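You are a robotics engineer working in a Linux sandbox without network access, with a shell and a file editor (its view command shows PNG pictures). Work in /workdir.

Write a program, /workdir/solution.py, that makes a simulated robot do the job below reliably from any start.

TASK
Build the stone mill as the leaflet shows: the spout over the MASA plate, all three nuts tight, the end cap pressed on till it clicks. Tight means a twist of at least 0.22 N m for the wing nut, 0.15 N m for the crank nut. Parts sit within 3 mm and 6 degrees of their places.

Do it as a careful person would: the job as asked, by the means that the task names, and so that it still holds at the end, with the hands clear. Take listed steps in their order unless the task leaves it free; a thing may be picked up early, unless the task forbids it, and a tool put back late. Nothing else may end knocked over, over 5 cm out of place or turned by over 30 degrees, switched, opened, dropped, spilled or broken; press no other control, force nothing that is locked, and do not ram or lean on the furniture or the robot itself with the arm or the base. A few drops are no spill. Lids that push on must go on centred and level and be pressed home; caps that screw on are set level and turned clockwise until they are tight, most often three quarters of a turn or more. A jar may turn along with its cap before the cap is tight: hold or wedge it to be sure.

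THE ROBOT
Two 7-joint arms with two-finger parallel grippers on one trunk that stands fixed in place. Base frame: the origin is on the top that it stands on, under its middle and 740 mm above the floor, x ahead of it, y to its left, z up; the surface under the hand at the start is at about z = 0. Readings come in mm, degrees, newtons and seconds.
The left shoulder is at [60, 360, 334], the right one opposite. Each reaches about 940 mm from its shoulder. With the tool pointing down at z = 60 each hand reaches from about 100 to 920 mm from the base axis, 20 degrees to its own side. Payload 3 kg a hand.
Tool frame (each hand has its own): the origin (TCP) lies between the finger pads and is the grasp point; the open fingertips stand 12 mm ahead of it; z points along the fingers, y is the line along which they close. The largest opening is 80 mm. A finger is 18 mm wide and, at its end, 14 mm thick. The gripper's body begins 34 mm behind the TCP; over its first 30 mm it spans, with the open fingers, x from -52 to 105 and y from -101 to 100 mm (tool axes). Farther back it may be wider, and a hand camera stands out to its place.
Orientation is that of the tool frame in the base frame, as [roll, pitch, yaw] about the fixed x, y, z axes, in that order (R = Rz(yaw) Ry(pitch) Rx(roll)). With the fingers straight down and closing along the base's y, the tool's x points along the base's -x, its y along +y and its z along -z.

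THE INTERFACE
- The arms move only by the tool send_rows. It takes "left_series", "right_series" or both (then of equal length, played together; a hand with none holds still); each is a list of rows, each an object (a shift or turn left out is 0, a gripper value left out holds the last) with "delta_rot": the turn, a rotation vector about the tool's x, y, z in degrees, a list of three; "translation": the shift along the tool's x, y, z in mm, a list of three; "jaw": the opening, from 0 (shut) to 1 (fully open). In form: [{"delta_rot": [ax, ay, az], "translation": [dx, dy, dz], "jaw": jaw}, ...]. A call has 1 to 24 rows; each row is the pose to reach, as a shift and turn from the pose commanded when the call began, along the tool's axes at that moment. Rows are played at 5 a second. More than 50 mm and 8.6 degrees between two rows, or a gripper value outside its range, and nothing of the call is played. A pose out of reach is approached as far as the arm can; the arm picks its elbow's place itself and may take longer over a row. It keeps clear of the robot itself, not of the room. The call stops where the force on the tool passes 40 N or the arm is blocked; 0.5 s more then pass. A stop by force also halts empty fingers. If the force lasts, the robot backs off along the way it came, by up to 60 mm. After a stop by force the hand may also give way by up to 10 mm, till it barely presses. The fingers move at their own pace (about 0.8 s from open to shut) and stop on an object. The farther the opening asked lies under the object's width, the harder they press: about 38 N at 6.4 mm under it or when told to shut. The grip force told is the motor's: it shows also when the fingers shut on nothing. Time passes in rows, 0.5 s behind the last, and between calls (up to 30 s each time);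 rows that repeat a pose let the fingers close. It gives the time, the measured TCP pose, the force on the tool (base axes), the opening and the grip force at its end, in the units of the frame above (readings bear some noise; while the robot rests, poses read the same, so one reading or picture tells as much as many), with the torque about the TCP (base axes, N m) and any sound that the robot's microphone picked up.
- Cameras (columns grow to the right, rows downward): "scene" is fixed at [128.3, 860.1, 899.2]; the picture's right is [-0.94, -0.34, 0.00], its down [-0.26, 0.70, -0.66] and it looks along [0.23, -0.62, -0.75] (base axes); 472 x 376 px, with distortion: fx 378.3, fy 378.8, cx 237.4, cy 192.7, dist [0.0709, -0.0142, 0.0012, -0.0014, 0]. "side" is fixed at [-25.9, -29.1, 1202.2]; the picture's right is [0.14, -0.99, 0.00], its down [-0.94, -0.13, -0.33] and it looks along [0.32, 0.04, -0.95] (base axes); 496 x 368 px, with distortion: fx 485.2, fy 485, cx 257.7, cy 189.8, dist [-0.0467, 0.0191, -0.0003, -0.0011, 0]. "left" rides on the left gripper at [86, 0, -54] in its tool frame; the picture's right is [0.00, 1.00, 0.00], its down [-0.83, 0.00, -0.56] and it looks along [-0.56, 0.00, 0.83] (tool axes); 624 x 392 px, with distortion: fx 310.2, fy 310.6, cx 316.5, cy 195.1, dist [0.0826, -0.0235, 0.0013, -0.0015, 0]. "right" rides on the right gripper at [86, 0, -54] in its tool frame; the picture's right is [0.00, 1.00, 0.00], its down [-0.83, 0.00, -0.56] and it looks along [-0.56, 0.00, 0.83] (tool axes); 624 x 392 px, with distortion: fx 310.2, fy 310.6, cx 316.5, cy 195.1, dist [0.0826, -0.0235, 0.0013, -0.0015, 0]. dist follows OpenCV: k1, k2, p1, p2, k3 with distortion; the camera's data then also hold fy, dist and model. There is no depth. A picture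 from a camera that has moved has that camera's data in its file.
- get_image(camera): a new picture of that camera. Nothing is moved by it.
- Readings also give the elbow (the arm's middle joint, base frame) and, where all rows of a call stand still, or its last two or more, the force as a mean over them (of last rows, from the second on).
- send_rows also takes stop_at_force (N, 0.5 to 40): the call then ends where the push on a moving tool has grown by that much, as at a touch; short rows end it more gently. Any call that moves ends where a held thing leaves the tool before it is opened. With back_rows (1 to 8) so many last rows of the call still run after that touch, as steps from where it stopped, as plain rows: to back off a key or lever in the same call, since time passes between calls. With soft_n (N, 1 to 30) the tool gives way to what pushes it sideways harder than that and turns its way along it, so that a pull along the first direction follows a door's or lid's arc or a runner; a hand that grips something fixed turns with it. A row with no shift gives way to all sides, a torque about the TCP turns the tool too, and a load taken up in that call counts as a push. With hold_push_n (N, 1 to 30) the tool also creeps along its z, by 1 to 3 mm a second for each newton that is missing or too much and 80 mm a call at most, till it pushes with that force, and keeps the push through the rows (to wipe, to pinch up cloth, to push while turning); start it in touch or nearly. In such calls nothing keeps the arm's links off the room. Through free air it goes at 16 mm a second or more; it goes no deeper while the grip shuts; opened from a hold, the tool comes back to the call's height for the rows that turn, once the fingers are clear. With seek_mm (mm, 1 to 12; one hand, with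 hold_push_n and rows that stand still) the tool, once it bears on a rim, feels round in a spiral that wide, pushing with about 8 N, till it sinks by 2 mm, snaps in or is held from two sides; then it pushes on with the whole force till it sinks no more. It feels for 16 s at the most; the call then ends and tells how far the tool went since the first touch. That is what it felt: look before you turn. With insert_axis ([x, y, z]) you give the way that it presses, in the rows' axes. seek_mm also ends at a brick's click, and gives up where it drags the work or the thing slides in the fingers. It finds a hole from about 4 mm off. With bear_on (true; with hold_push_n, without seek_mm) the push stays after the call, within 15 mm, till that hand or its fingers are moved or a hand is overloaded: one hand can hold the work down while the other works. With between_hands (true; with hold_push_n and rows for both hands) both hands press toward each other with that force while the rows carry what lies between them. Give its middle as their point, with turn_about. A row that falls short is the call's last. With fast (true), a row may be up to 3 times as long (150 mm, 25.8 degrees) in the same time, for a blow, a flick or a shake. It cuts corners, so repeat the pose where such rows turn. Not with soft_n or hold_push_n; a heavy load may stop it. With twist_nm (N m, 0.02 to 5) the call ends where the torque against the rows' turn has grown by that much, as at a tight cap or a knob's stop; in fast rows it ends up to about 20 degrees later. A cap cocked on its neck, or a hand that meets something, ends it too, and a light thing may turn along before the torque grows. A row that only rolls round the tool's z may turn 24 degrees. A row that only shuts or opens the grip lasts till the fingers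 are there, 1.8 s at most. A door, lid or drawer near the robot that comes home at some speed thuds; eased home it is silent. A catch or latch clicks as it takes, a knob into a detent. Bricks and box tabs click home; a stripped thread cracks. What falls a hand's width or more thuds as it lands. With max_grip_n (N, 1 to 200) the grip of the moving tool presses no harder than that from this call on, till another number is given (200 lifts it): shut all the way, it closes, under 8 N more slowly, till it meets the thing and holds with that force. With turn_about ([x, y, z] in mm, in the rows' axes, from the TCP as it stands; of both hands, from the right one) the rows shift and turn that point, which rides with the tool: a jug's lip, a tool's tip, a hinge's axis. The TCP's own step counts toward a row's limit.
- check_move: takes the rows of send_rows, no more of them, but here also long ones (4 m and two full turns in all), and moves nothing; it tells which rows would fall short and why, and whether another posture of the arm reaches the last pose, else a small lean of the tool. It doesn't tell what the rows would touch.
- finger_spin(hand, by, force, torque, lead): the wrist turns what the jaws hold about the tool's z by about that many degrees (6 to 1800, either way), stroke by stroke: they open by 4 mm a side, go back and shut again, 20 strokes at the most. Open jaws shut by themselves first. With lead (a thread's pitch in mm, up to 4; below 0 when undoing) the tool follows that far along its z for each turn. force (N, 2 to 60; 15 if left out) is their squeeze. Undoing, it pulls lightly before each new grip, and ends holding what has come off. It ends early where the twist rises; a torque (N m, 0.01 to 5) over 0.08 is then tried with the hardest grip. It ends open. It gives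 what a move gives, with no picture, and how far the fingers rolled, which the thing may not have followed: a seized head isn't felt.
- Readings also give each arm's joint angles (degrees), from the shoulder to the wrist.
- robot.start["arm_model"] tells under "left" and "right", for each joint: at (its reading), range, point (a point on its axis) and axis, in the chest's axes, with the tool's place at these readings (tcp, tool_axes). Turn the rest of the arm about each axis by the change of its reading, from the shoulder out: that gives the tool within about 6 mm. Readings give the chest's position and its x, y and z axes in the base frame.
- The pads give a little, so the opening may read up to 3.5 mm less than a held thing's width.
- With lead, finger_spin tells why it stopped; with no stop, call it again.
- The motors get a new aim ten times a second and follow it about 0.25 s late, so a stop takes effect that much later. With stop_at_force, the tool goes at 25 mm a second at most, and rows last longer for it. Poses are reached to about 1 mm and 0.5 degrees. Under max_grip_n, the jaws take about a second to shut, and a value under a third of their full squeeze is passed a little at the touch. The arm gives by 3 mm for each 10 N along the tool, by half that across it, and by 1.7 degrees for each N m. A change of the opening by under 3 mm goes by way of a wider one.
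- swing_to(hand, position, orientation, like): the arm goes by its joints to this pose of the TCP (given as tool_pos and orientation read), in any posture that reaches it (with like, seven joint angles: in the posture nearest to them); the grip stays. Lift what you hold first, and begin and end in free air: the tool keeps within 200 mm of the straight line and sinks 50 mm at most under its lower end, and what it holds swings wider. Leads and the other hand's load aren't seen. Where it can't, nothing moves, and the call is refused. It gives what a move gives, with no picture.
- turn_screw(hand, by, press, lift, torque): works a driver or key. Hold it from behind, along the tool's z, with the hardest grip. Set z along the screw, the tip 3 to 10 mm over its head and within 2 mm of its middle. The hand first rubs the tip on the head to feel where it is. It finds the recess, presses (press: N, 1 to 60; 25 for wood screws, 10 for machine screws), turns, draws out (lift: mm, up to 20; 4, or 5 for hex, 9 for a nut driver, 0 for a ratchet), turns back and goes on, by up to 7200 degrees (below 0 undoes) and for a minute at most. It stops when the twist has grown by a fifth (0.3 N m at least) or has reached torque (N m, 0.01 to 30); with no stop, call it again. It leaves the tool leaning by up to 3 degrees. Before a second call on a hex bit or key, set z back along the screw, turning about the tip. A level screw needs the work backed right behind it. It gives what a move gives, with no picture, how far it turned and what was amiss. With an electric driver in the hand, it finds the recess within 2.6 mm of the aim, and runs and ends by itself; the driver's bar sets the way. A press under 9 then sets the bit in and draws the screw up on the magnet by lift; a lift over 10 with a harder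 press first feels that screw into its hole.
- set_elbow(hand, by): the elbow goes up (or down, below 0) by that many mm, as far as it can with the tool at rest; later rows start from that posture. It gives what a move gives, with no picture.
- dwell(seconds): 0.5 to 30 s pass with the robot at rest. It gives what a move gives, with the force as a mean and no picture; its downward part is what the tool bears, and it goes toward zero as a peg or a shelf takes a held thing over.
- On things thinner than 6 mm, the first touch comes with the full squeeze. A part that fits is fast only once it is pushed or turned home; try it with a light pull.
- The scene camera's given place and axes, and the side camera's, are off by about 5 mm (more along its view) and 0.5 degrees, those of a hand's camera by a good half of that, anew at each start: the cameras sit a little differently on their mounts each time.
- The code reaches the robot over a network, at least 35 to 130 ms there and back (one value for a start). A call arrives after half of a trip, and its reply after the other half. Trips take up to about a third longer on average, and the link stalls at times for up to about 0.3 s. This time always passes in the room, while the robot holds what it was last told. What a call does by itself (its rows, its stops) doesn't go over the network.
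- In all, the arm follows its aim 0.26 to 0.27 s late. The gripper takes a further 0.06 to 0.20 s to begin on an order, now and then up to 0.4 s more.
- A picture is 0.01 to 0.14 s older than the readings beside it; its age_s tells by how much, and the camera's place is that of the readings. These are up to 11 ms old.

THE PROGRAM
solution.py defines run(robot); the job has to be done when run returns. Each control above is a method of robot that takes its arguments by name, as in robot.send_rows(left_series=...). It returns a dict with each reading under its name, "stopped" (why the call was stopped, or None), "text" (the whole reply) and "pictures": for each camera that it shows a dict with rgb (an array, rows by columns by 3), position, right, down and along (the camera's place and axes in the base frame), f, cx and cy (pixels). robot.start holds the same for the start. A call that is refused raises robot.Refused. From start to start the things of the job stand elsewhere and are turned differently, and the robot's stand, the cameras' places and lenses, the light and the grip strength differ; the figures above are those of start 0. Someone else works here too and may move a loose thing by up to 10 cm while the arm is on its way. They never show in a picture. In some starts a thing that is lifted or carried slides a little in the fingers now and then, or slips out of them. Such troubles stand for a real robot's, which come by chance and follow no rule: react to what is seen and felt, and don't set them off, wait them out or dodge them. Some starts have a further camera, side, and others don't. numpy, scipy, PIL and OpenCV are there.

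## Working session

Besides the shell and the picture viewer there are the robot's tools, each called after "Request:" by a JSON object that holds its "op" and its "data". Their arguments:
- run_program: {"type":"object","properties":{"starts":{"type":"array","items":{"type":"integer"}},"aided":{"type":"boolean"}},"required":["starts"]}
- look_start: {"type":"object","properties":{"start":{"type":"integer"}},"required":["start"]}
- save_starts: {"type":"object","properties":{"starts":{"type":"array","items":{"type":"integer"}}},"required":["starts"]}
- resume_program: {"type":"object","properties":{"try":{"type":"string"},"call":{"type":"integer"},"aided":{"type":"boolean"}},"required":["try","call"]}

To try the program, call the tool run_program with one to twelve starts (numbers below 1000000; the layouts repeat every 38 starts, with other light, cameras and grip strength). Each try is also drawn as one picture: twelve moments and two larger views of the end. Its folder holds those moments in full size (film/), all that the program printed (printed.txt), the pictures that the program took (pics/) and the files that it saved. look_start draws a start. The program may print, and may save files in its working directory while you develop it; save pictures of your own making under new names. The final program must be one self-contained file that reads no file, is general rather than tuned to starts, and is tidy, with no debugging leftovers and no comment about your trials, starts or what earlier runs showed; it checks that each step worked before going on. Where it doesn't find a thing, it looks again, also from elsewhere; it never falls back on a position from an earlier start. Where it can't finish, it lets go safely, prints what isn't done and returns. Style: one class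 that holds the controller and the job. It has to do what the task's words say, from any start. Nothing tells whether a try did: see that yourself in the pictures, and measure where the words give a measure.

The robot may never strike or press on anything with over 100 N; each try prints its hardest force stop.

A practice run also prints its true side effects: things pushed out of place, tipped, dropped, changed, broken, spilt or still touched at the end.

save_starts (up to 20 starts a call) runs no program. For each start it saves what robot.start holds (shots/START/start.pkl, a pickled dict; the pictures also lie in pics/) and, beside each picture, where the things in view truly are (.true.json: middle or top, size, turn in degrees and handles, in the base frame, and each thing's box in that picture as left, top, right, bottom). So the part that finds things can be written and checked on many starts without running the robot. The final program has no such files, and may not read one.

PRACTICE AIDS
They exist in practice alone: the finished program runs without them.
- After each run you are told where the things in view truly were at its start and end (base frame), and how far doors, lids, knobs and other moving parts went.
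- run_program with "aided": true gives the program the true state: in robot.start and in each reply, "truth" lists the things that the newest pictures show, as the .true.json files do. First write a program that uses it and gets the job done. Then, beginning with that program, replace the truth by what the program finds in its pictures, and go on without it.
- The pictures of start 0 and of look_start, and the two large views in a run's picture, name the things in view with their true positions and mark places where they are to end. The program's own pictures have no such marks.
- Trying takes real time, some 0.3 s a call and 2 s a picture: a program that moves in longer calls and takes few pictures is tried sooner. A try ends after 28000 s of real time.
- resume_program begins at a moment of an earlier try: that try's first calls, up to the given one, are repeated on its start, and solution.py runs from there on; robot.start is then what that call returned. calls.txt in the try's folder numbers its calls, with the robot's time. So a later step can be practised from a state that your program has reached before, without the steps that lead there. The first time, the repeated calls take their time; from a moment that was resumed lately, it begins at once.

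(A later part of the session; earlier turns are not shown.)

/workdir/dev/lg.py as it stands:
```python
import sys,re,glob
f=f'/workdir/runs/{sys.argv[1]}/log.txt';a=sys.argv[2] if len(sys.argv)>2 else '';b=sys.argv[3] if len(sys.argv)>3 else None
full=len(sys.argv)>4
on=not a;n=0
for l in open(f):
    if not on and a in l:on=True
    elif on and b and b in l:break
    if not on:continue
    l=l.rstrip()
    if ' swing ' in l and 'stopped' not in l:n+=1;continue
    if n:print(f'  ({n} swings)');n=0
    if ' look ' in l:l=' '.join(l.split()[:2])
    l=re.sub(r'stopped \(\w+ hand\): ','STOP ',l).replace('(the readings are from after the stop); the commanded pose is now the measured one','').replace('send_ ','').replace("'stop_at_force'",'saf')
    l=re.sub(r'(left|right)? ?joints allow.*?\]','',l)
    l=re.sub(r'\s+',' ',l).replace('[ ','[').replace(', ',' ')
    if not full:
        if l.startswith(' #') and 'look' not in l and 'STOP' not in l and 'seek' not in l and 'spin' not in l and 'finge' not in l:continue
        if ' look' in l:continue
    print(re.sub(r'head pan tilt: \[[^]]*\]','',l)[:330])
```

```bash
cd /workdir; python3 dev/lg.py 020_start1 "PART crank" "trouble3" | grep -v "STOP\|drift\|swings" | cut -c1-200 | head -75
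```

```text
PART crank
 plan crank left True 1.07 [0.0 0.0 15.0 0.0 -0.0 180.0]
 confirm [-0.88 -0.36 0.0 0.0 -0.0 -0.18] 0.46
 confirm [0.59 -0.1 1.1 -0.0 -0.0 -0.07] 0.39
 grasp [-2.35 0.16 -0.37 -0.12 0.02 0.11] 0.52 22.8
 slid [-0.27 -0.0 -0.12 0.2 2.57 0.02] 0.48 0.65 0.52
 mate [0.1 -0.02 3.21 0.0 0.01 9.29] 0.57
 TRUE crank: true-bel[-0.4 1. -0.4] @[6. -38.4 245. ] yaw-81/98.6 tilt2/2.6 z[206.0 284.0] | spindle: true-bel[-0.1 0.6 0.8] @[0. 0.6 99. ] yaw-169/9.3 tilt0/0.0 z[4.0 195.0]
 slid [-0.01 0.02 0.01 -0.01 0.06 -0.02] 0.64 0.64 0.52
 mate [0.07 0.03 3.21 -0.0 0.01 9.91] 0.63
 TRUE crank: true-bel[0.1 1.6 -0.5] @[6. -35.4 240. ] yaw-81/99.1 tilt0/0.3 z[202.0 277.0] | spindle: true-bel[-0.1 0.6 0.8] @[0. 0.6 99. ] yaw-169/9.9 tilt0/0.0 z[4.0 195.0]
 felt 0 17.16 [0.0 0.0 0.0] [-0.4 0.6 -0.3]
 felt 0 2.86 [0.0 0.0 0.0] [0.0 -0.6 -0.7]
 felt 0 -0.34 [0.0 0.0 0.0] [0.0 0.5 2.1]
 seated at [-0.17 -0.54 164.87 -0.14 -0.08 99.92]
 lies at [-0.4 -0.42 165.62 0.03 -0.06 100.27] [-0.37 0.56 0.41 -0.03 -0.06 0.36] 0.42
 TRUE crank: true-bel[-0.2 -3. -4.6] @[6. -40.4 198. ] yaw-80/100.2 tilt4/0.1 z[158.0 239.0] | spindle: true-bel[-0.1 -0.4 0.8] @[0. -0.4 99. ] yaw-169/9.9 tilt1/0.0 z[4.0 195.0]
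CHECKPOINT crank 497
PART crank nut
 plan crank nut left True 1.33 [0.0 0.0 17.0 -0.0 -0.0 -165.0]
 confirm [-0.09 0.42 0.0 -0.0 0.0 0.01] 0.62
 confirm [0.39 0.11 0.77 0.0 0.0 0.0] 0.44
 grasp [-0.98 0.37 -0.44 0.07 -0.04 -0.08] 0.46 25.3
 slid [0.03 -0.03 0.06 0.01 0.05 0.0] 0.56 0.56 0.46
 mate [-0.06 -0.01 165.62 -0.0 -0.0 100.17] 0.45
 TRUE crank nut: true-bel[-0.7 -0.9 -0.1] @[0. -0.4 218. ] yaw85/85.0 tilt0/0.1 z[209.0 226.0] | crank: true-bel[-0.5 -3.5 -4.6] @[6. -40.4 198. ] yaw-80/100.1 tilt4/0.0 z[158.0 239.0]
 slid [0.0 -0.04 -0.02 0.02 0.02 0.0] 0.54 0.54 0.46
 mate [-0.05 -0.06 165.62 -0.0 -0.0 100.2] 0.39
 TRUE crank nut: true-bel[-1.4 0.2 -0.5] @[-2. -0.4 211. ] yaw85/84.9 tilt0/0.1 z[203.0 219.0] | crank: true-bel[-0.5 -3.4 -4.6] @[6. -40.4 198. ] yaw-80/100.2 tilt4/0.0 z[158.0 239.0]
 felt 0 1.12 [0.0 0.0 0.0] [-0.8 -0.3 5.1]
 seated at [-0.08 -1.03 189.33 0.06 -0.15 84.96]
 stroke 68.0 68.5 0.15 [-0.07 -1.02 189.13] [0.01 -0.01 -0.04] [0.3 0.2 3.0] 25.3 None
 crank 100.16 -18.12 0.27 0.22
 TRUE crank: true-bel[38.7 -50. -4.6] @[3. -38.4 198. ] yaw-84/-18.1 tilt4/0.0 z[158.0 239.0] | crank nut: true-bel[-0.9 1.6 -1.1] @[-1. 0.6 196. ] yaw17/16.4 tilt0/0.1 z[188.0 204.0]
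 stroke 121.1 121.1 0.15 [-0.07 -1.03 188.53] [0.02 0.0 0.0] [-0.1 -0.3 2.5] 24.9 None
 crank -18.12 -102.47 0.32 0.22
 TRUE crank: true-bel[-6.1 -75. -3.6] @[2. -38.4 199. ] yaw-85/-102.5 tilt4/0.0 z[158.0 239.0] | crank nut: true-bel[-0.9 1.6 -0.5] @[-1. 0.6 196. ] yaw-103/-104.7 tilt0/0.1 z[188.0 204.0]
 stroke 37.2 37.5 0.15 [-0.12 -1.03 188.43] [0.01 0.03 0.03] [-1.0 0.1 3.0] 25.4 None
 crank -102.47 95.18 0.17 0.15
 TRUE crank: true-bel[-1.3 -3. -4.6] @[2. -40.4 198. ] yaw-85/95.2 tilt4/0.0 z[157.0 239.0] | crank nut: true-bel[-0.8 -0.4 -0.4] @[-1. -1.4 196. ] yaw-139/-142.2 tilt1/0.1 z[188.0 204.0]
 stroke 55.3 55.4 0.15 [-0.09 -1.04 188.23] [0.01 0.04 -0.02] [0.7 -0.3 2.9] 25.2 None
 crank 95.18 95.09 0.31 0.31
 TRUE crank: true-bel[-1.2 -3. -4.6] @[2. -40.4 198. ] yaw-85/95.1 tilt4/0.0 z[158.0 239.0] | crank nut: true-bel[-0.9 -0.3 -0.2] @[-1. -1.4 196. ] yaw166/162.4 tilt1/0.1 z[188.0 204.0]
 stroke 51.8 52.1 0.15 [-0.13 -0.96 188.23] [0.0 -0.02 0.0] [-0.8 1.6 2.7] 25.3 None
 crank 95.09 -95.6 0.41 0.36
 TRUE crank: true-bel[-1.5 -77.7 -4.6] @[2. -40.4 198. ] yaw-86/-95.6 tilt4/0.0 z[158.0 239.0] | crank nut: true-bel[0.2 0.6 -0.2] @[0. -0.4 196. ] yaw114/110.3 tilt0/0.1 z[187.0 204.0]
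 stroke 43.8 44.1 0.15 [-0.15 -0.93 188.13] [-0.01 0.02 0.02] [-0.5 0.6 2.2] 25.5 None
 crank -95.6 -107.83 0.39 0.37
 TRUE crank: true-bel[-9.3 -75.1 -4.6] @[2. -39.4 198. ] yaw-86/-107.8 tilt4/0.0 z[158.0 239.0] | crank nut: true-bel[0.2 0.5 -1.1] @[0. -0.4 195. ] yaw70/66.2 tilt0/0.1 z[187.0 204.0]
 stroke 32.1 32.0 0.15 [-0.1 -0.88 188.03] [0.04 0.01 0.02] [1.0 1.1 2.8] 25.6 None
 crank -107.83 -108.58 0.37 0.37
 TRUE crank: true-bel[-9.8 -75.9 -4.6] @[2. -40.4 198. ] yaw-86/-108.6 tilt4/0.0 z[158.0 239.0] | crank nut: true-bel[0.1 0.5 -1. ] @[0. -0.4 195. ] yaw38/34.2 tilt0/0.1 z[187.0 203.0]
 crank -108.58 -100.24 0.23 0.23
 TRUE crank: true-bel[-3.5 -76.3 -4.6] @[3. -39.4 198. ] yaw-85/-100.2 tilt4/0.0 z[158.0 238.0] | crank nut: true-bel[0.1 0.5 -1. ] @[0. -0.4 195. ] yaw38/34.2 tilt0/0.1 z[187.0 203.0]
 stroke 35.9 36.4 0.15 [-0.18 -0.81 187.93] [-0.02 0.02 0.0] [-1.6 1.4 4.4] 25.5 None
 crank -100.24 96.38 0.2 0.16
 TRUE crank: true-bel[-1. -1.1 -3.6] @[3. -38.4 199. ] yaw-86/96.4 tilt4/0.0 z[159.0 239.0] | crank nut: true-bel[1.2 1.4 -0.9] @[1. 0.6 195. ] yaw2/-2.2 tilt0/0.1 z[187.0 203.0]
 stroke 51.7 51.9 0.15 [-0.21 -0.73 187.83] [0.03 0.0 0.03] [-0.6 1.5 3.1] 25.6 None
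 crank 96.38 -47.51 0.25 0.22
 TRUE crank: true-bel[28.5 -68. -4.6] @[3. -40.4 198. ] yaw-86/-47.5 tilt4/0.0 z[158.0 239.0] | crank nut: true-bel[1.2 -0.7 -0.8] @[1. -1.4 195. ] yaw-49/-54.1 tilt0/0.1 z[187.0 203.0]
 stroke 90.9 91.1 0.15 [-0.25 -0.67 187.63] [-0.12 0.14 -0.01] [-0.8 1.2 3.5] 25.6 None
 crank -47.51 -108.01 0.43 0.41
 TRUE crank: true-bel[-9.5 -76. -4.6] @[2. -40.4 198. ] yaw-85/-108.0 tilt4/0.0 z[157.0 239.0] | crank nut: true-bel[0.3 -0.7 -0.6] @[0. -1.4 195. ] yaw-140/-145.2 tilt1/0.1 z[187.0 203.0]
 crank -108.01 98.92 0.23 0.23
 TRUE crank: true-bel[-2.7 -3.3 -4.6] @[3. -40.4 198. ] yaw-84/98.9 tilt4/0.0 z[158.0 239.0] | crank nut: true-bel[0.3 -0.7 -0.6] @[0. -1.4 195. ] yaw-140/-145.2 tilt1/0.1 z[187.0 203.0]
 stroke 56.3 56.7 0.15 [-0.29 -0.63 187.53] [0.0 0.02 0.0] [-0.8 0.9 1.9] 25.1 None
 crank 98.92 97.99 0.19 0.19
 TRUE crank: true-bel[-1.1 -1.2 -3.6] @[4. -38.4 199. ] yaw-84/98.0 tilt3/0.0 z[159.0 238.0] | crank nut: true-bel[0.3 1.2 -0.5] @[0. 0.6 195. ] yaw165/158.1 tilt0/0.1 z[187.0 203.0]
 stroke 52.0 52.1 0.15 [-0.35 -0.61 187.43] [0.01 -0.04 0.0] [-1.1 0.3 2.7] 25.0 None
 crank 97.99 -94.11 0.42 0.33
 TRUE crank: true-bel[-0.6 -77.8 -4.6] @[2. -40.4 198. ] yaw-86/-94.1 tilt4/0.0 z[158.0 239.0] | crank nut: true-bel[0.4 -0.8 -0.4] @[0. -1.4 195. ] yaw112/106.0 tilt1/0.1 z[186.0 203.0]
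 stroke 43.9 44.0 0.15 [-0.36 -0.57 187.33] [0.01 0.05 -0.01] [-0.3 0.8 2.4] 25.7 None
 crank -94.11 -93.98 0.41 0.41
 TRUE crank: true-bel[-0.5 -77.8 -4.6] @[2. -40.4 198. ] yaw-86/-94.0 tilt4/0.0 z[158.0 239.0] | crank nut: true-bel[0.4 -0.8 -1.3] @[0. -1.4 194. ] yaw68/62.0 tilt1/0.1 z[186.0 203.0]
 stroke 44.3 44.5 0.15 [-0.45 -0.48 187.23] [0.05 0.1 -0.01] [-1.8 1.9 4.9] 24.7 None
```

```bash
cd /workdir; ls; ls src dev runs; wc -l src/*.py
```

```text
dev
pics
runs
shots
solution.py
src
start0
v
dev:
__pycache__
_h.py
ba.py
build.py
cal.pkl
cam.py
dv.py
ex.py
h1.py
h10.py
h2.py
h3.py
h4.py
h5.py
h6.py
h7.py
h8.py
h9.py
hook_base.py
lay.py
lg.py
likeerr.py
map.py
meas.py
mill.py
mill_old.py
mk.sh
mont.py
ov.py
p0.txt
p1.txt
pf.py
pk.py
rings.py
t1.py
t10.py
t11.py
t12.py
t13.py
t14.py
t15.py
t15.sh
t16.py
t17.py
t18.py
t19.py
t2.py
t20.py
t21.py
t22.py
t23.py
t24.py
t25.py
t26.py
t27.py
t28.py
t29.py
t3.py
t4.py
t5.py
t6.py
t7.py
t8.py
t9.py
undef.py
worlds.pkl

runs:
003_start0
004_start0
005_start0
006_start0
007_start0
007_start13
008_start1
008_start10
008_start15
008_start19
008_start26
008_start3
008_start31
008_start37
008_start5
008_start6
008_start7
008_start8
009_start0
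009_start1
009_start12
009_start16
009_start17
009_start2
009_start4
009_start9
010_start0
011_start0
012_start1
012_start4
013_start1
013_start4
014_start1
015_start1
016_start1
016_start10
016_start26
016_start6
017_start26
018_start10
018_start20
018_start21
018_start6
019_start10
019_start20
019_start25
019_start6
020_start1
020_start20
020_start25
020_start6

src:
a_geom.py
b_parts.py
c_arm.py
d_vision.py
e_find.py
f_kinds.py
m_motion.py
n_see.py
o_plan.py
p_steps.py
q_work.py
   145 src/a_geom.py
    53 src/b_parts.py
   155 src/c_arm.py
   285 src/d_vision.py
   198 src/e_find.py
    98 src/f_kinds.py
   300 src/m_motion.py
   244 src/n_see.py
   121 src/o_plan.py
    42 src/p_steps.py
   369 src/q_work.py
  2010 total
```

```bash
cd /workdir; cat src/a_geom.py src/b_parts.py
```

```text
"""Builds the stone mill of the leaflet with two arms and their hand cameras.

Lengths are in mm, angles in degrees, poses are 4x4 matrices in the base frame.
A part's own frame has z along its hole and its origin in its underside.
"""
from itertools import product
from types import SimpleNamespace as Record

import cv2
import numpy as np
from scipy import ndimage
from scipy.sparse.csgraph import dijkstra
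from scipy.spatial.transform import Rotation

inv, norm = np.linalg.inv, np.linalg.norm


# ---------------------------------------------------------------- poses

def shift(x=0.0, y=0.0, z=0.0):
    pose = np.eye(4)
    pose[:3, 3] = x, y, z
    return pose


def turn(x=0.0, y=0.0, z=0.0):
    """The pose turned by a rotation vector."""
    pose = np.eye(4)
    pose[:3, :3] = Rotation.from_rotvec([x, y, z], degrees=True).as_matrix()
    return pose


def twist(six):
    return shift(*six[:3]) @ turn(*six[3:6])


def untwist(pose):
    return np.r_[pose[:3, 3], Rotation.from_matrix(pose[:3, :3]).as_rotvec(degrees=True)]


def apply(pose, points):
    return np.asarray(points, float) @ pose[:3, :3].T + pose[:3, 3]


def unit(vectors):
    return vectors / np.maximum(norm(vectors, axis=-1, keepdims=True), 1e-9)


def yaw_of(pose):
    return np.degrees(np.arctan2(pose[1, 0], pose[0, 0]))


def tilt_of(pose):
    return np.degrees(np.arccos(np.clip(pose[2, 2], -1, 1)))


def wrap(angle, period=360.0):
    return (angle + period / 2) % period - period / 2


def raised(pose, height):
    return shift(z=height) @ pose


def between(start, end, share):
    return start @ twist(share * untwist(inv(start) @ end))


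DOWN = turn(y=180)
MOUNT = shift(86, 0, -54) @ turn(z=90) @ turn(x=-34.23)


# ---------------------------------------------------------------- solids

def loft(sections, y=0.0, hole=False):
    """A solid through sections (z, x of the middle, half length, half width, radius)."""
    return Record(sections=np.array(sections, float), y=y, hole=hole)


def lathe(profile, x=0.0, y=0.0, hole=False):
    """A round solid through (z, radius) pairs."""
    return loft([(z, x, 0, 0, r) for z, r in profile], y, hole)


def square(profile, hole=False):
    """A square solid through (z, half side) pairs."""
    return loft([(z, 0, h, h, 0) for z, h in profile], 0.0, hole)


def block(xs, ys, zs, hole=False):
    section = (np.mean(xs), np.ptp(xs) / 2, np.ptp(ys) / 2, 0)
    return loft([(z, *section) for z in zs], np.mean(ys), hole)


def solid(*lofts):
    """A shape made by adding and cutting away the lofts in turn."""
    corners = []
    for piece in lofts:
        z, x, hx, hy, r = piece.sections.T
        if not piece.hole:
            corners += [(min(x - hx - r), piece.y - max(hy + r), z[0]),
                        (max(x + hx + r), piece.y + max(hy + r), z[-1])]
    low, high = np.min(corners, 0), np.max(corners, 0)
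    return Record(lofts=lofts, low=low, high=high, middle=(low + high) / 2, edges=None)


def loft_distance(piece, points):
    zs, xs, hxs, hys, rs = piece.sections.T
    z = points[..., 2]
    a = np.abs(points[..., 0] - np.interp(z, zs, xs)) - np.interp(z, zs, hxs)
    b = np.abs(points[..., 1] - piece.y) - np.interp(z, zs, hys)
    side = (np.hypot(np.maximum(a, 0), np.maximum(b, 0)) + np.minimum(np.maximum(a, b), 0)
            - np.interp(z, zs, rs))
    slopes = (np.abs(np.diff(hxs + rs)) + np.abs(np.diff(xs))) / np.diff(zs)
    if slopes.any():
        segment = np.clip(np.searchsorted(zs, z) - 1, 0, len(slopes) - 1)
        side = side / np.hypot(1, np.minimum(slopes, 1.5))[segment]
    ends = np.maximum(zs[0] - z, z - zs[-1])
    return np.hypot(np.maximum(side, 0), np.maximum(ends, 0)) + np.minimum(np.maximum(side, ends), 0)


def distance(shape, points):
    """Signed distance of points, given in the shape's frame, from its surface."""
    result = np.inf
    for piece in shape.lofts:
        gap = loft_distance(piece, points)
        result = np.maximum(result, -gap) if piece.hole else np.minimum(result, gap)
    return result


def body_distance(bodies, points, reach):
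    """Distance of points from the nearest (shape, pose); exact only up to reach."""
    result = np.full(points.shape[:-1], 1e3)
    for shape, pose in bodies:
        local = (points - pose[:3, 3]) @ pose[:3, :3]
        near = np.maximum(shape.low - local, local - shape.high).max(-1) < reach
        if near.any():
            result[near] = np.minimum(result[near], distance(shape, local[near]))
    return result


def row_of_balls(start, end, radius, spacing=None):
    start, end = np.array(start, float), np.array(end, float)
    count = int(np.ceil(norm(end - start) / (spacing or radius))) + 1
    return np.c_[np.linspace(start, end, count), np.full(count, radius)]


# ---------------------------------------------------------------- the parts

def bore(profile, make=lathe, through=True):
    """A hole that opens upward and, if through, downward too."""
    (low, first), (high, last) = profile[0], profile[-1]
    return make([(low - 20, first)] * through + list(profile) + [(high + 20, last)], hole=True)


def post(y):
    return [lathe([(18, 15.7), (21.5, 15.7), (29, 9), (133, 8.7), (136.4, 10.8), (140, 10.8)], y=y),
            lathe([(140, 3.9), (164, 3.9), (165, 3.1)], y=y)]


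def wing(side):
    return loft([(3.2, side * 7.5, 1.5, 2, 0), (11.3, side * 11.5, 5.5, 2, 0), (14.8, side * 13, 5, 2, 0),
                 (20.7, side * 15.3, 2.5, 2, 0)])


POST_Y = 112
BASE = solid(block((-85, 85), (-135, 135), (0, 18)), square([(18, 16), (31, 16)]), square([(31, 14.8), (34, 14.8)]),
             *post(POST_Y), *post(-POST_Y), bore([(4, 6.35), (31, 6.35)], through=False), bore([(31, 7.4), (34, 7.4)], through=False),
             *[lathe([(18, 5.5), (19, 5.3)], x, y) for x, y in product((-68, 68), (-118, 118))])
TROUGH = solid(lathe([(0, 79.6), (24, 79.6)]), block((-108, -70), (-21, 21), (0, 24)),
               bore([(3.5, 76.6), (24, 76.6)], through=False), block((-130, -60), (-18, 18), (3.5, 24, 44), hole=True),
               bore([(0, 16.5), (3.5, 16.5)], square))
BED = solid(lathe([(0, 55.1), (30.2, 55.1)]), bore([(0, 16.7), (30.2, 16.7)], square))
SPINDLE = solid(lathe([(0, 4.5), (2.5, 6), (49, 6)]), square([(49, 6), (122, 6), (124, 5)]), lathe([(124, 6), (162, 6)]),
                square([(162, 4.2), (178, 4.2)]), lathe([(178, 3), (190, 3)]))
RUNNER = solid(lathe([(0, 55), (22.7, 55), (25.9, 49.1), (26.7, 26)]), lathe([(26, 25.9), (42.4, 25.9), (43.6, 24)]),
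               bore([(0, 21), (43.6, 21)]), block((-21.5, 21.5), (-4.9, 4.9), (2, 13.9)), square([(2, 10.3), (14, 10.3)]),
               bore([(2, 7.1), (14, 7.1)], square))
WORM = solid(lathe([(0, 12.2), (45, 12.2)]), lathe([(45, 11), (50, 11)]), bore([(0, 6.65), (50, 6.65)], square))
HOPPER = solid(lathe([(0, 29.5), (18.5, 29.5), (50, 58.9), (54, 58.9)]), bore([(0, 26.3), (18.5, 26.3), (50, 54.4), (54, 54.4)]))
BRIDGE = solid(block((-125.5, 125.5), (-13, 13), (0, 12)), lathe([(0, 21), (12, 21)]), bore([(0, 9.1), (12, 9.1)]),
               *[lathe([(z, 4.1) for z in (-20, 0, 12, 32)], x, hole=True) for x in (-POST_Y, POST_Y)])
BUSH = solid(lathe([(0, 7.8), (2.5, 7.8)]), lathe([(2.5, 9), (13, 9)]), lathe([(13, 14), (22, 14)]), bore([(0, 6.2), (22, 6.2)]))
WING_NUT = solid(lathe([(0, 8.9), (12, 7.55)]), wing(1), wing(-1), bore([(0, 4.1), (12, 4.1)]))
CRANK_ARM = 75.5
CRANK = solid(lathe([(0, 12), (18, 12)]), block((-CRANK_ARM, 0), (-8, 8), (0, 9.3)),
              lathe([(0, 12), (9.3, 12)], -CRANK_ARM), lathe([(9.3, 3.75), (73.3, 3.75)], -CRANK_ARM),
              bore([(0, 4.5), (18, 4.5)], square))
CRANK_NUT = solid(lathe([(0, 8.5), (5.5, 8.5)]), lathe([(5.5, 13), (16, 13)]), bore([(0, 3), (16, 3)]))
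GRIP = solid(lathe([(0, 10.5), (8, 12.6), (28, 13.8), (47, 12.3), (55.3, 10.5)]), bore([(0, 5), (55.3, 5)]))
CAP = solid(lathe([(0, 8.4), (1.2, 9.4), (13.6, 9.4), (15.8, 5.7)]))
LEAFLET = solid(block((-96, 96), (-210, 210), (0, 3)), loft([(0, -94, 2, 210, 0), (265, 56, 2, 210, 0)]),
                loft([(0, 0, 90, 185, 0), (200, 25, 5, 185, 0)]))
SPINDLE_FOOT = 4.0
UNSEEN = solid(block((150, 900), (-1200, 1400), (0, 280)))
ORDER = ("trough", "bed stone", "spindle", "runner stone", "feed worm", "hopper", "bridge", "bush", "first wing nut",
         "second wing nut", "crank", "crank nut", "grip", "end cap")
KEEP_FREE = solid(block((-150, 110), (-135, 135), (0, 50)))
```

```bash
cd /workdir; cat src/c_arm.py src/f_kinds.py
```

```text
# ---------------------------------------------------------------- the arms

def hand_balls():
    """Balls (x, y, z, radius) in the tool frame that fill the gripper without its fingers."""
    rows = [row_of_balls((x, -92, -39), (x, 92, -39), 5, 7) for x in (-14, 0, 14)]
    rows += [row_of_balls((0, -81, -56), (0, 81, -56), 21, 14),
             row_of_balls((0, -77, -78), (0, 77, -78), 25, 20),
             row_of_balls((0, -75, -104), (0, 75, -104), 28, 30),
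             row_of_balls((0, 0, -95), (0, 0, -95), 33),
             row_of_balls((0, -76, -130), (0, 76, -130), 24, 40),
             row_of_balls((0, 0, -135), (0, 0, -245), 49, 22),
             row_of_balls((30, 0, -94), (76, 0, -75), 5, 6),
             row_of_balls((87, 0, -66), (87, 0, -66), 16)]
    rows += [row_of_balls((x, -10, z), (x, 10, z), 4, 7)
             for x, z in ((72, -66), (83, -60), (93, -53), (101, -67), (-47, -46), (-47, -58),
                          (-47, -68), (-47, -77), (-36, -46))]
    return np.vstack(rows)


def finger_balls():
    """Balls in the tool frame that fill both fingers when they are shut."""
    tip = [(x, y, z, 3) for x, y, z in product((-6, 0, 6), (3, 11), (TIP - 3, 3, -3))]
    shank = [(x, y, z, 5.5) for x in (-4.5, 4.5) for y, z in ((13, -10), (17, -17), (20, -24), (20, -31))]
    return np.vstack([tip + shank, np.array(tip + shank) * (1, -1, 1, 1)])


TIP = 12.0
READY = (-15.0, 0.0, 115.0, 0.0, 80.0)
HAND_BALLS, FINGER_BALLS = hand_balls(), finger_balls()


def placed_fingers(poses, openings):
    spread = np.sign(FINGER_BALLS[:, 1:2]) * poses[:, None, :3, 1] * np.reshape(openings, (-1, 1, 1)) / 2
    return placed_balls(poses, FINGER_BALLS) + spread


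def make_arm(model, chest):
    """The arm's chain and balls round its links, from the robot's own description."""
    points = apply(chest, model["point"])
    axes = unit(np.array(model["axis"]) @ chest[:3, :3].T)
    tool = np.eye(4)
    tool[:3, :3] = Rotation.from_matrix(np.array(model["tool_axes"]).T).as_matrix()
    tool[:3, 3] = model["tcp"]
    shoulder, upper, elbow, wrist = points[0], points[2], points[3], points[4]
    fore = axes[4] * np.sign(axes[4] @ (wrist - elbow))
    strap = -np.sign(shoulder[1]) * axes[5]
    links = [(1, row_of_balls(shoulder - 65 * axes[1], shoulder + 65 * axes[1], 66)),
             (1, row_of_balls(between_points(shoulder, upper, 0.3), upper, 64)),
             (3, row_of_balls(elbow - 55 * axes[3], elbow + 55 * axes[3], 62)),
             (3, row_of_balls(wrist - 350 * fore, wrist - 200 * fore, 60, 50)),
             (4, row_of_balls(wrist - 160 * fore + 55 * strap, wrist - 50 * fore + 88 * strap, 44, 37)),
             (4, row_of_balls(wrist, wrist + 80 * strap, 56, 40))]
    return Record(at=np.array(model["at"]), limits=np.array(model["range"]).T, points=points, axes=axes,
                  cross=np.cross(np.eye(3), axes[:, None]), tool=chest @ tool, shoulder=shoulder,
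                  side=np.sign(shoulder[1]), balls=np.vstack([b for _, b in links]),
                  ball_link=np.concatenate([[k] * len(b) for k, b in links]))


def between_points(start, end, share):
    return start + share * (end - start)


def link_motions(arm, joints):
    """How far each link has moved from its described place: (n, 7, 4, 4) for joints (n, 7)."""
    angle = np.radians(joints - arm.at)[..., None, None]
    rotation = np.eye(3) + np.sin(angle) * arm.cross + (1 - np.cos(angle)) * (arm.cross @ arm.cross)
    motions = np.tile(np.eye(4), (len(joints), 7, 1, 1))
    motions[..., :3, :3] = rotation
    motions[..., :3, 3] = arm.points - (rotation @ arm.points[..., None])[..., 0]
    for k in range(1, 7):
        motions[:, k] = motions[:, k - 1] @ motions[:, k]
    return motions


def tool_poses(arm, joints):
    return link_motions(arm, np.atleast_2d(joints))[:, 6] @ arm.tool


def placed_balls(poses, balls):
    """Middles (n, m, 3) of balls that ride with each of the poses."""
    return balls[:, :3] @ poses[:, :3, :3].transpose(0, 2, 1) + poses[:, None, :3, 3]


def link_balls(arm, joints):
    motions = link_motions(arm, joints)[:, arm.ball_link]
    return (motions[..., :3, :3] @ arm.balls[:, :3, None])[..., 0] + motions[..., :3, 3]


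def joint_room(arm, joints):
    return np.minimum(joints - arm.limits[0], arm.limits[1] - joints)


def solve_joints(arm, goals, seeds, rounds=25, comfort=0.0):
    """Joints near the seeds that reach the goal poses, and whether they do."""
    joints = np.array(seeds, float)
    for step in range(rounds + 1):
        motions = link_motions(arm, joints)
        tool = motions[:, 6] @ arm.tool
        twists = Rotation.from_matrix(goals[:, :3, :3] @ tool[:, :3, :3].transpose(0, 2, 1)).as_rotvec()
        error = np.c_[(goals[:, :3, 3] - tool[:, :3, 3]) / 300, twists]
        if step == rounds:
            return joints, norm(error, axis=1) < 0.003
        axes = (motions[..., :3, :3] @ arm.axes[..., None])[..., 0]
        points = (motions[..., :3, :3] @ arm.points[..., None])[..., 0] + motions[..., :3, 3]
        rates = np.concatenate([np.cross(axes, tool[:, None, :3, 3] - points) / 300, axes], 2)
        jacobian = rates.transpose(0, 2, 1)
        push = np.radians(np.maximum(25 + arm.limits[0] - joints, 0) - np.maximum(25 + joints - arm.limits[1], 0))
        push *= comfort * (step < rounds - 4)
        error -= (jacobian @ push[..., None])[..., 0]
        damping = (1e-4 + 0.03 * (error ** 2).sum(1))[:, None, None] * np.eye(6)
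        change = (rates @ np.linalg.solve(jacobian @ rates + damping, error[..., None]))[..., 0] + push
        change *= np.minimum(1, 0.5 / np.maximum(np.abs(change).max(1, keepdims=True), 1e-9))
        joints = np.clip(joints + np.degrees(change), arm.limits[0] + 2, arm.limits[1] - 2)


def posture_seeds(arm, goals):
    """First guesses (n, k, 7) of the joints for each goal, with the elbow and the wrist in several places."""
    wrist = goals[:, :3, 3] - 207 * goals[:, :3, 2] - arm.shoulder
    bearing = -arm.side * np.degrees(np.arctan2(wrist[:, 1], wrist[:, 0]))
    lean = np.interp(norm(wrist[:, :2], axis=1), (200, 450, 750), (-10, 10, 60))
    bend = np.interp(norm(wrist, axis=1), (250, 500, 720), (165, 120, 50))
    seeds = []
    for swivel, roll in ((0, 0), (0, 70), (0, -70), (55, 0), (-55, 0), (55, 90), (-55, -90), (-90, 70), (90, -70)):
        seed = np.c_[bearing - 0.7 * swivel, lean + 0.25 * abs(swivel), 0 * lean + swivel, bend,
                     0 * lean + roll, 0 * lean + 60, 0 * lean - 45]
        rest = inv(tool_poses(arm, seed)) @ goals
        spin = np.degrees(np.arctan2(rest[:, 1, 0] - rest[:, 0, 1], rest[:, 0, 0] + rest[:, 1, 1]))
        seed[:, 6] += spin * np.sign(arm.axes[6] @ arm.tool[:3, 2])
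        seeds.append(np.clip(seed, arm.limits[0] + 10, arm.limits[1] - 10))
    return np.stack(seeds, 1)


def posture_cost(arm, joints):
    """Low for a posture with a raised elbow and room at every joint."""
    cramped = (np.maximum(22 - joint_room(arm, joints), 0) ** 2).sum(-1) / 100
    return (cramped + (joints[..., 2] / 90) ** 2 + (joints[..., 4] / 110) ** 2
            + (np.maximum(45 - joints[..., 3], 0) / 12) ** 2 + (np.minimum(joints[..., 1], 0) / 60) ** 2)


HAND_HULL = np.vstack([row_of_balls((0, -70, -70), (0, 70, -70), 42, 35), row_of_balls((0, -35, -8), (0, 35, -8), 25, 35),
                       row_of_balls((0, 0, -135), (0, 0, -245), 50, 55), row_of_balls((0, -70, -125), (0, 70, -125), 32, 140),
                       row_of_balls((87, 0, -66), (87, 0, -66), 22)])
POLE = solid(lathe([(0, 52), (85, 52)]), block((-115, 58), (-28, 28), (85, 118)),
             loft([(110, 0, 0, 0, 22), (850, -165, 0, 0, 22)]), block((-200, -70), (-70, 70), (830, 940)))
PEDESTAL = solid(lathe([(0, 76), (60, 70), (140, 58), (280, 58)]),
                 loft([(0, -70, 55, 65, 30), (90, -45, 35, 35, 30), (140, -10, 20, 20, 30)]))
KEEP_OFF = 140.0


def ball_gaps(middles, radii, other_middles, other_radii):
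    """The least gap between two sets of balls, for each of n placings."""
    apart = norm(middles[:, :, None] - other_middles[:, None], axis=-1)
    return (apart - radii[:, None] - other_radii).min((1, 2))


# ---------------------------------------------------------------- the kinds of parts and how to hold them

def pinch(point, azimuth, lean, width, cost=0.0, spare=16, roll=0.0, exact=True):
    """A grasp in a part's frame. The fingers close across the azimuth; a positive lean lifts the camera.

    A grasp that is not exact serves only to move the part about on the table.
    """
    pose = shift(*point) @ turn(z=azimuth) @ turn(x=roll) @ turn(y=lean) @ DOWN
    return Record(pose=pose, width=width, opening=min(width + spare, 80), cost=cost, exact=exact)


def over(floor, lean):
    """The height of the tool when its leaning fingertips are just over a floor."""
    return floor + TIP * np.cos(np.radians(lean)) + 9 * abs(np.sin(np.radians(lean)))


def round_pinches(floor, width, leans, exact_leans, step=15, x=0, cost=0.0):
    return [pinch((x, 0, over(floor, lean)), azimuth, lean, width, cost + abs(lean) / 25, exact=lean in exact_leans)
            for azimuth, lean in product(range(0, 360, step), leans)]


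def turned(grasp, angle):
    return Record(**{**vars(grasp), "pose": turn(z=angle) @ grasp.pose})


def filling(shape):
    """Balls that cover the shape, for keeping it clear of things while it is carried."""
    step = np.clip(norm(shape.high - shape.low) / 14, 5, 13)
    axes = [np.linspace(low + 2, high - 2, int((high - low) / step) + 2) for low, high in zip(shape.low, shape.high)]
    points = np.array(list(product(*axes)))
    points = points[distance(shape, points) < 0.45 * step]
    return np.c_[points, np.full(len(points), 0.4 * step)]


def kind(shape, colours, level, period, grasps, outline_period=None, rest=np.eye(4)):
    """level is the height at which it shows best; period is the turn that leaves it as it was, 0 if any does."""
    return Record(shape=shape, colours=colours, level=level, period=period, grasps=grasps, rest=rest,
                  balls=filling(shape), outline_period=period if outline_period is None else outline_period)


SIDES = (0, 180)
LEANS = (0, 20, -20, 40, -40, 55)
KINDS = {
    "trough": kind(TROUGH, (GREY,), 12, 360, [
        turned(pinch((0, 78.1, over(5.5, lean)), side, lean, 3, abs(lean) / 20, 24), angle)
        for angle, side, lean in product(range(120, 421, 10), SIDES, (0, 20, -20))]),
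    "runner stone": kind(RUNNER, (GREY, RED), 26, 90, round_pinches(29, 52, (42, 62), (42, 62), 5, cost=-1.5) + round_pinches(29, 52, (0, 20), ()), 0),
    "bed stone": kind(BED, (GREY,), 26, 90, [
        turned(pinch((0, 35.5, over(14.5, lean)), side, lean, 38, abs(lean) / 15, 14), angle)
        for angle, side, lean in product(range(0, 360, 90), SIDES, (0, 12, -12))], 0),
    "hopper": kind(HOPPER, (GREY,), 42, 0, [
        turned(pinch((0, 52.5, 48), side, lean, 3, abs(lean) / 20, 50, 39 if side else -39), angle)
        for angle, side, lean in product(range(0, 360, 15), SIDES, (0, 20, -20))]),
    "bridge": kind(BRIDGE, (RED,), 12, 180, [
        pinch((x, 0, over(1, lean)), side, lean, 26, abs(lean) / 30 + abs(x) / 40)
        for x, side, lean in product((-55, -45, -35, 35, 45, 55), SIDES, (0, 15, -15, 30, -30))]),
    "spindle": kind(SPINDLE, (GREY,), 12, 90, [
        turned(pinch((np.sign(lean) * (over(1, 90 - abs(lean)) - 6), 0, z), 0, lean, 12, (z - 95) / 12 + abs(lean) / 60), angle)
        for angle, z, lean in product(range(0, 360, 90), (97, 108), (-90, -75, -60, -48, 68, 78, 90))],
        360, shift(-95, 0, 6) @ turn(y=90)),
    "crank": kind(CRANK, (RED,), 12, 360, [
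        pinch((x, 0, over(floor, lean)), side, lean, width, abs(lean) / 25 + (x == 0) / 2)
        for (x, floor, width), side, lean in product(((-30, 1, 16), (0, 3, 24)), SIDES, LEANS)]
        + round_pinches(42, 7.6, LEANS, (), 30, -CRANK_ARM, 2)),
    "feed worm": kind(WORM, (GREY,), 42, 90, round_pinches(30, 25, (44, 56), (44, 56), 5, cost=-1.5) + round_pinches(24, 25, LEANS, ()), 0),
    "grip": kind(GRIP, (HANDLE,), 42, 0, round_pinches(28, 26, LEANS, (0, 20, -20))),
    "bush": kind(BUSH, (BRASS, GLARE), 12, 0, round_pinches(12.5, 28, LEANS, (0,))),
    "crank nut": kind(CRANK_NUT, (BRASS, GLARE), 12, 0, round_pinches(5, 26, LEANS, (0,))),
    "wing nut": kind(WING_NUT, (GREY,), 12, 180, round_pinches(3.5, 16, LEANS, (0,), 180) + [
        turned(grasp, 90) for grasp in round_pinches(6, 36, LEANS, (), 180, cost=1)]),
    "end cap": kind(CAP, (GREY,), 12, 0, round_pinches(2, 19, LEANS, (0,))),
}

for name, sort in KINDS.items():
    sort.push = {"runner stone": 4, "feed worm": 4, "grip": 5, "bush": 4}.get(name, 3)
    sort.slack = {"trough": 1.2, "bed stone": 1.5, "runner stone": 10, "feed worm": 8, "crank": 8, "bridge": 0.5}.get(name, 0)
    sort.pivot = 5 if name in ("trough", "spindle", "crank", "bridge", "bed stone", "hopper") else 1
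    sort.short = {"runner stone": 7, "feed worm": 2.5}.get(name, 0)


def spiral(radius, slack, phase):
    """Offsets (x, y, turn) that wind out to the radius and come back to the middle, while they rock by the slack."""
    count = int(np.clip(6 * radius + 2, 10, 22))
    shares = np.sqrt(np.arange(1, count + 1) / count)
    angles = phase + shares * min(count * 2.6 / radius, 2 * np.pi * radius / 0.9)
    out = np.c_[radius * shares * np.cos(angles), radius * shares * np.sin(angles), slack * np.sin(np.arange(1, count + 1) * 2 * np.pi / count)]
    return np.vstack([out, 0.4 * out[-1], np.zeros(3)])


def part_span(shape):
    return (shape.high - shape.low)[:2].max()


def like_poses(pose, sort):
    """The poses in which a part of this kind looks and fits the same."""
    return [pose @ turn(z=angle) for angle in range(0, 360, sort.period or 30)]
```

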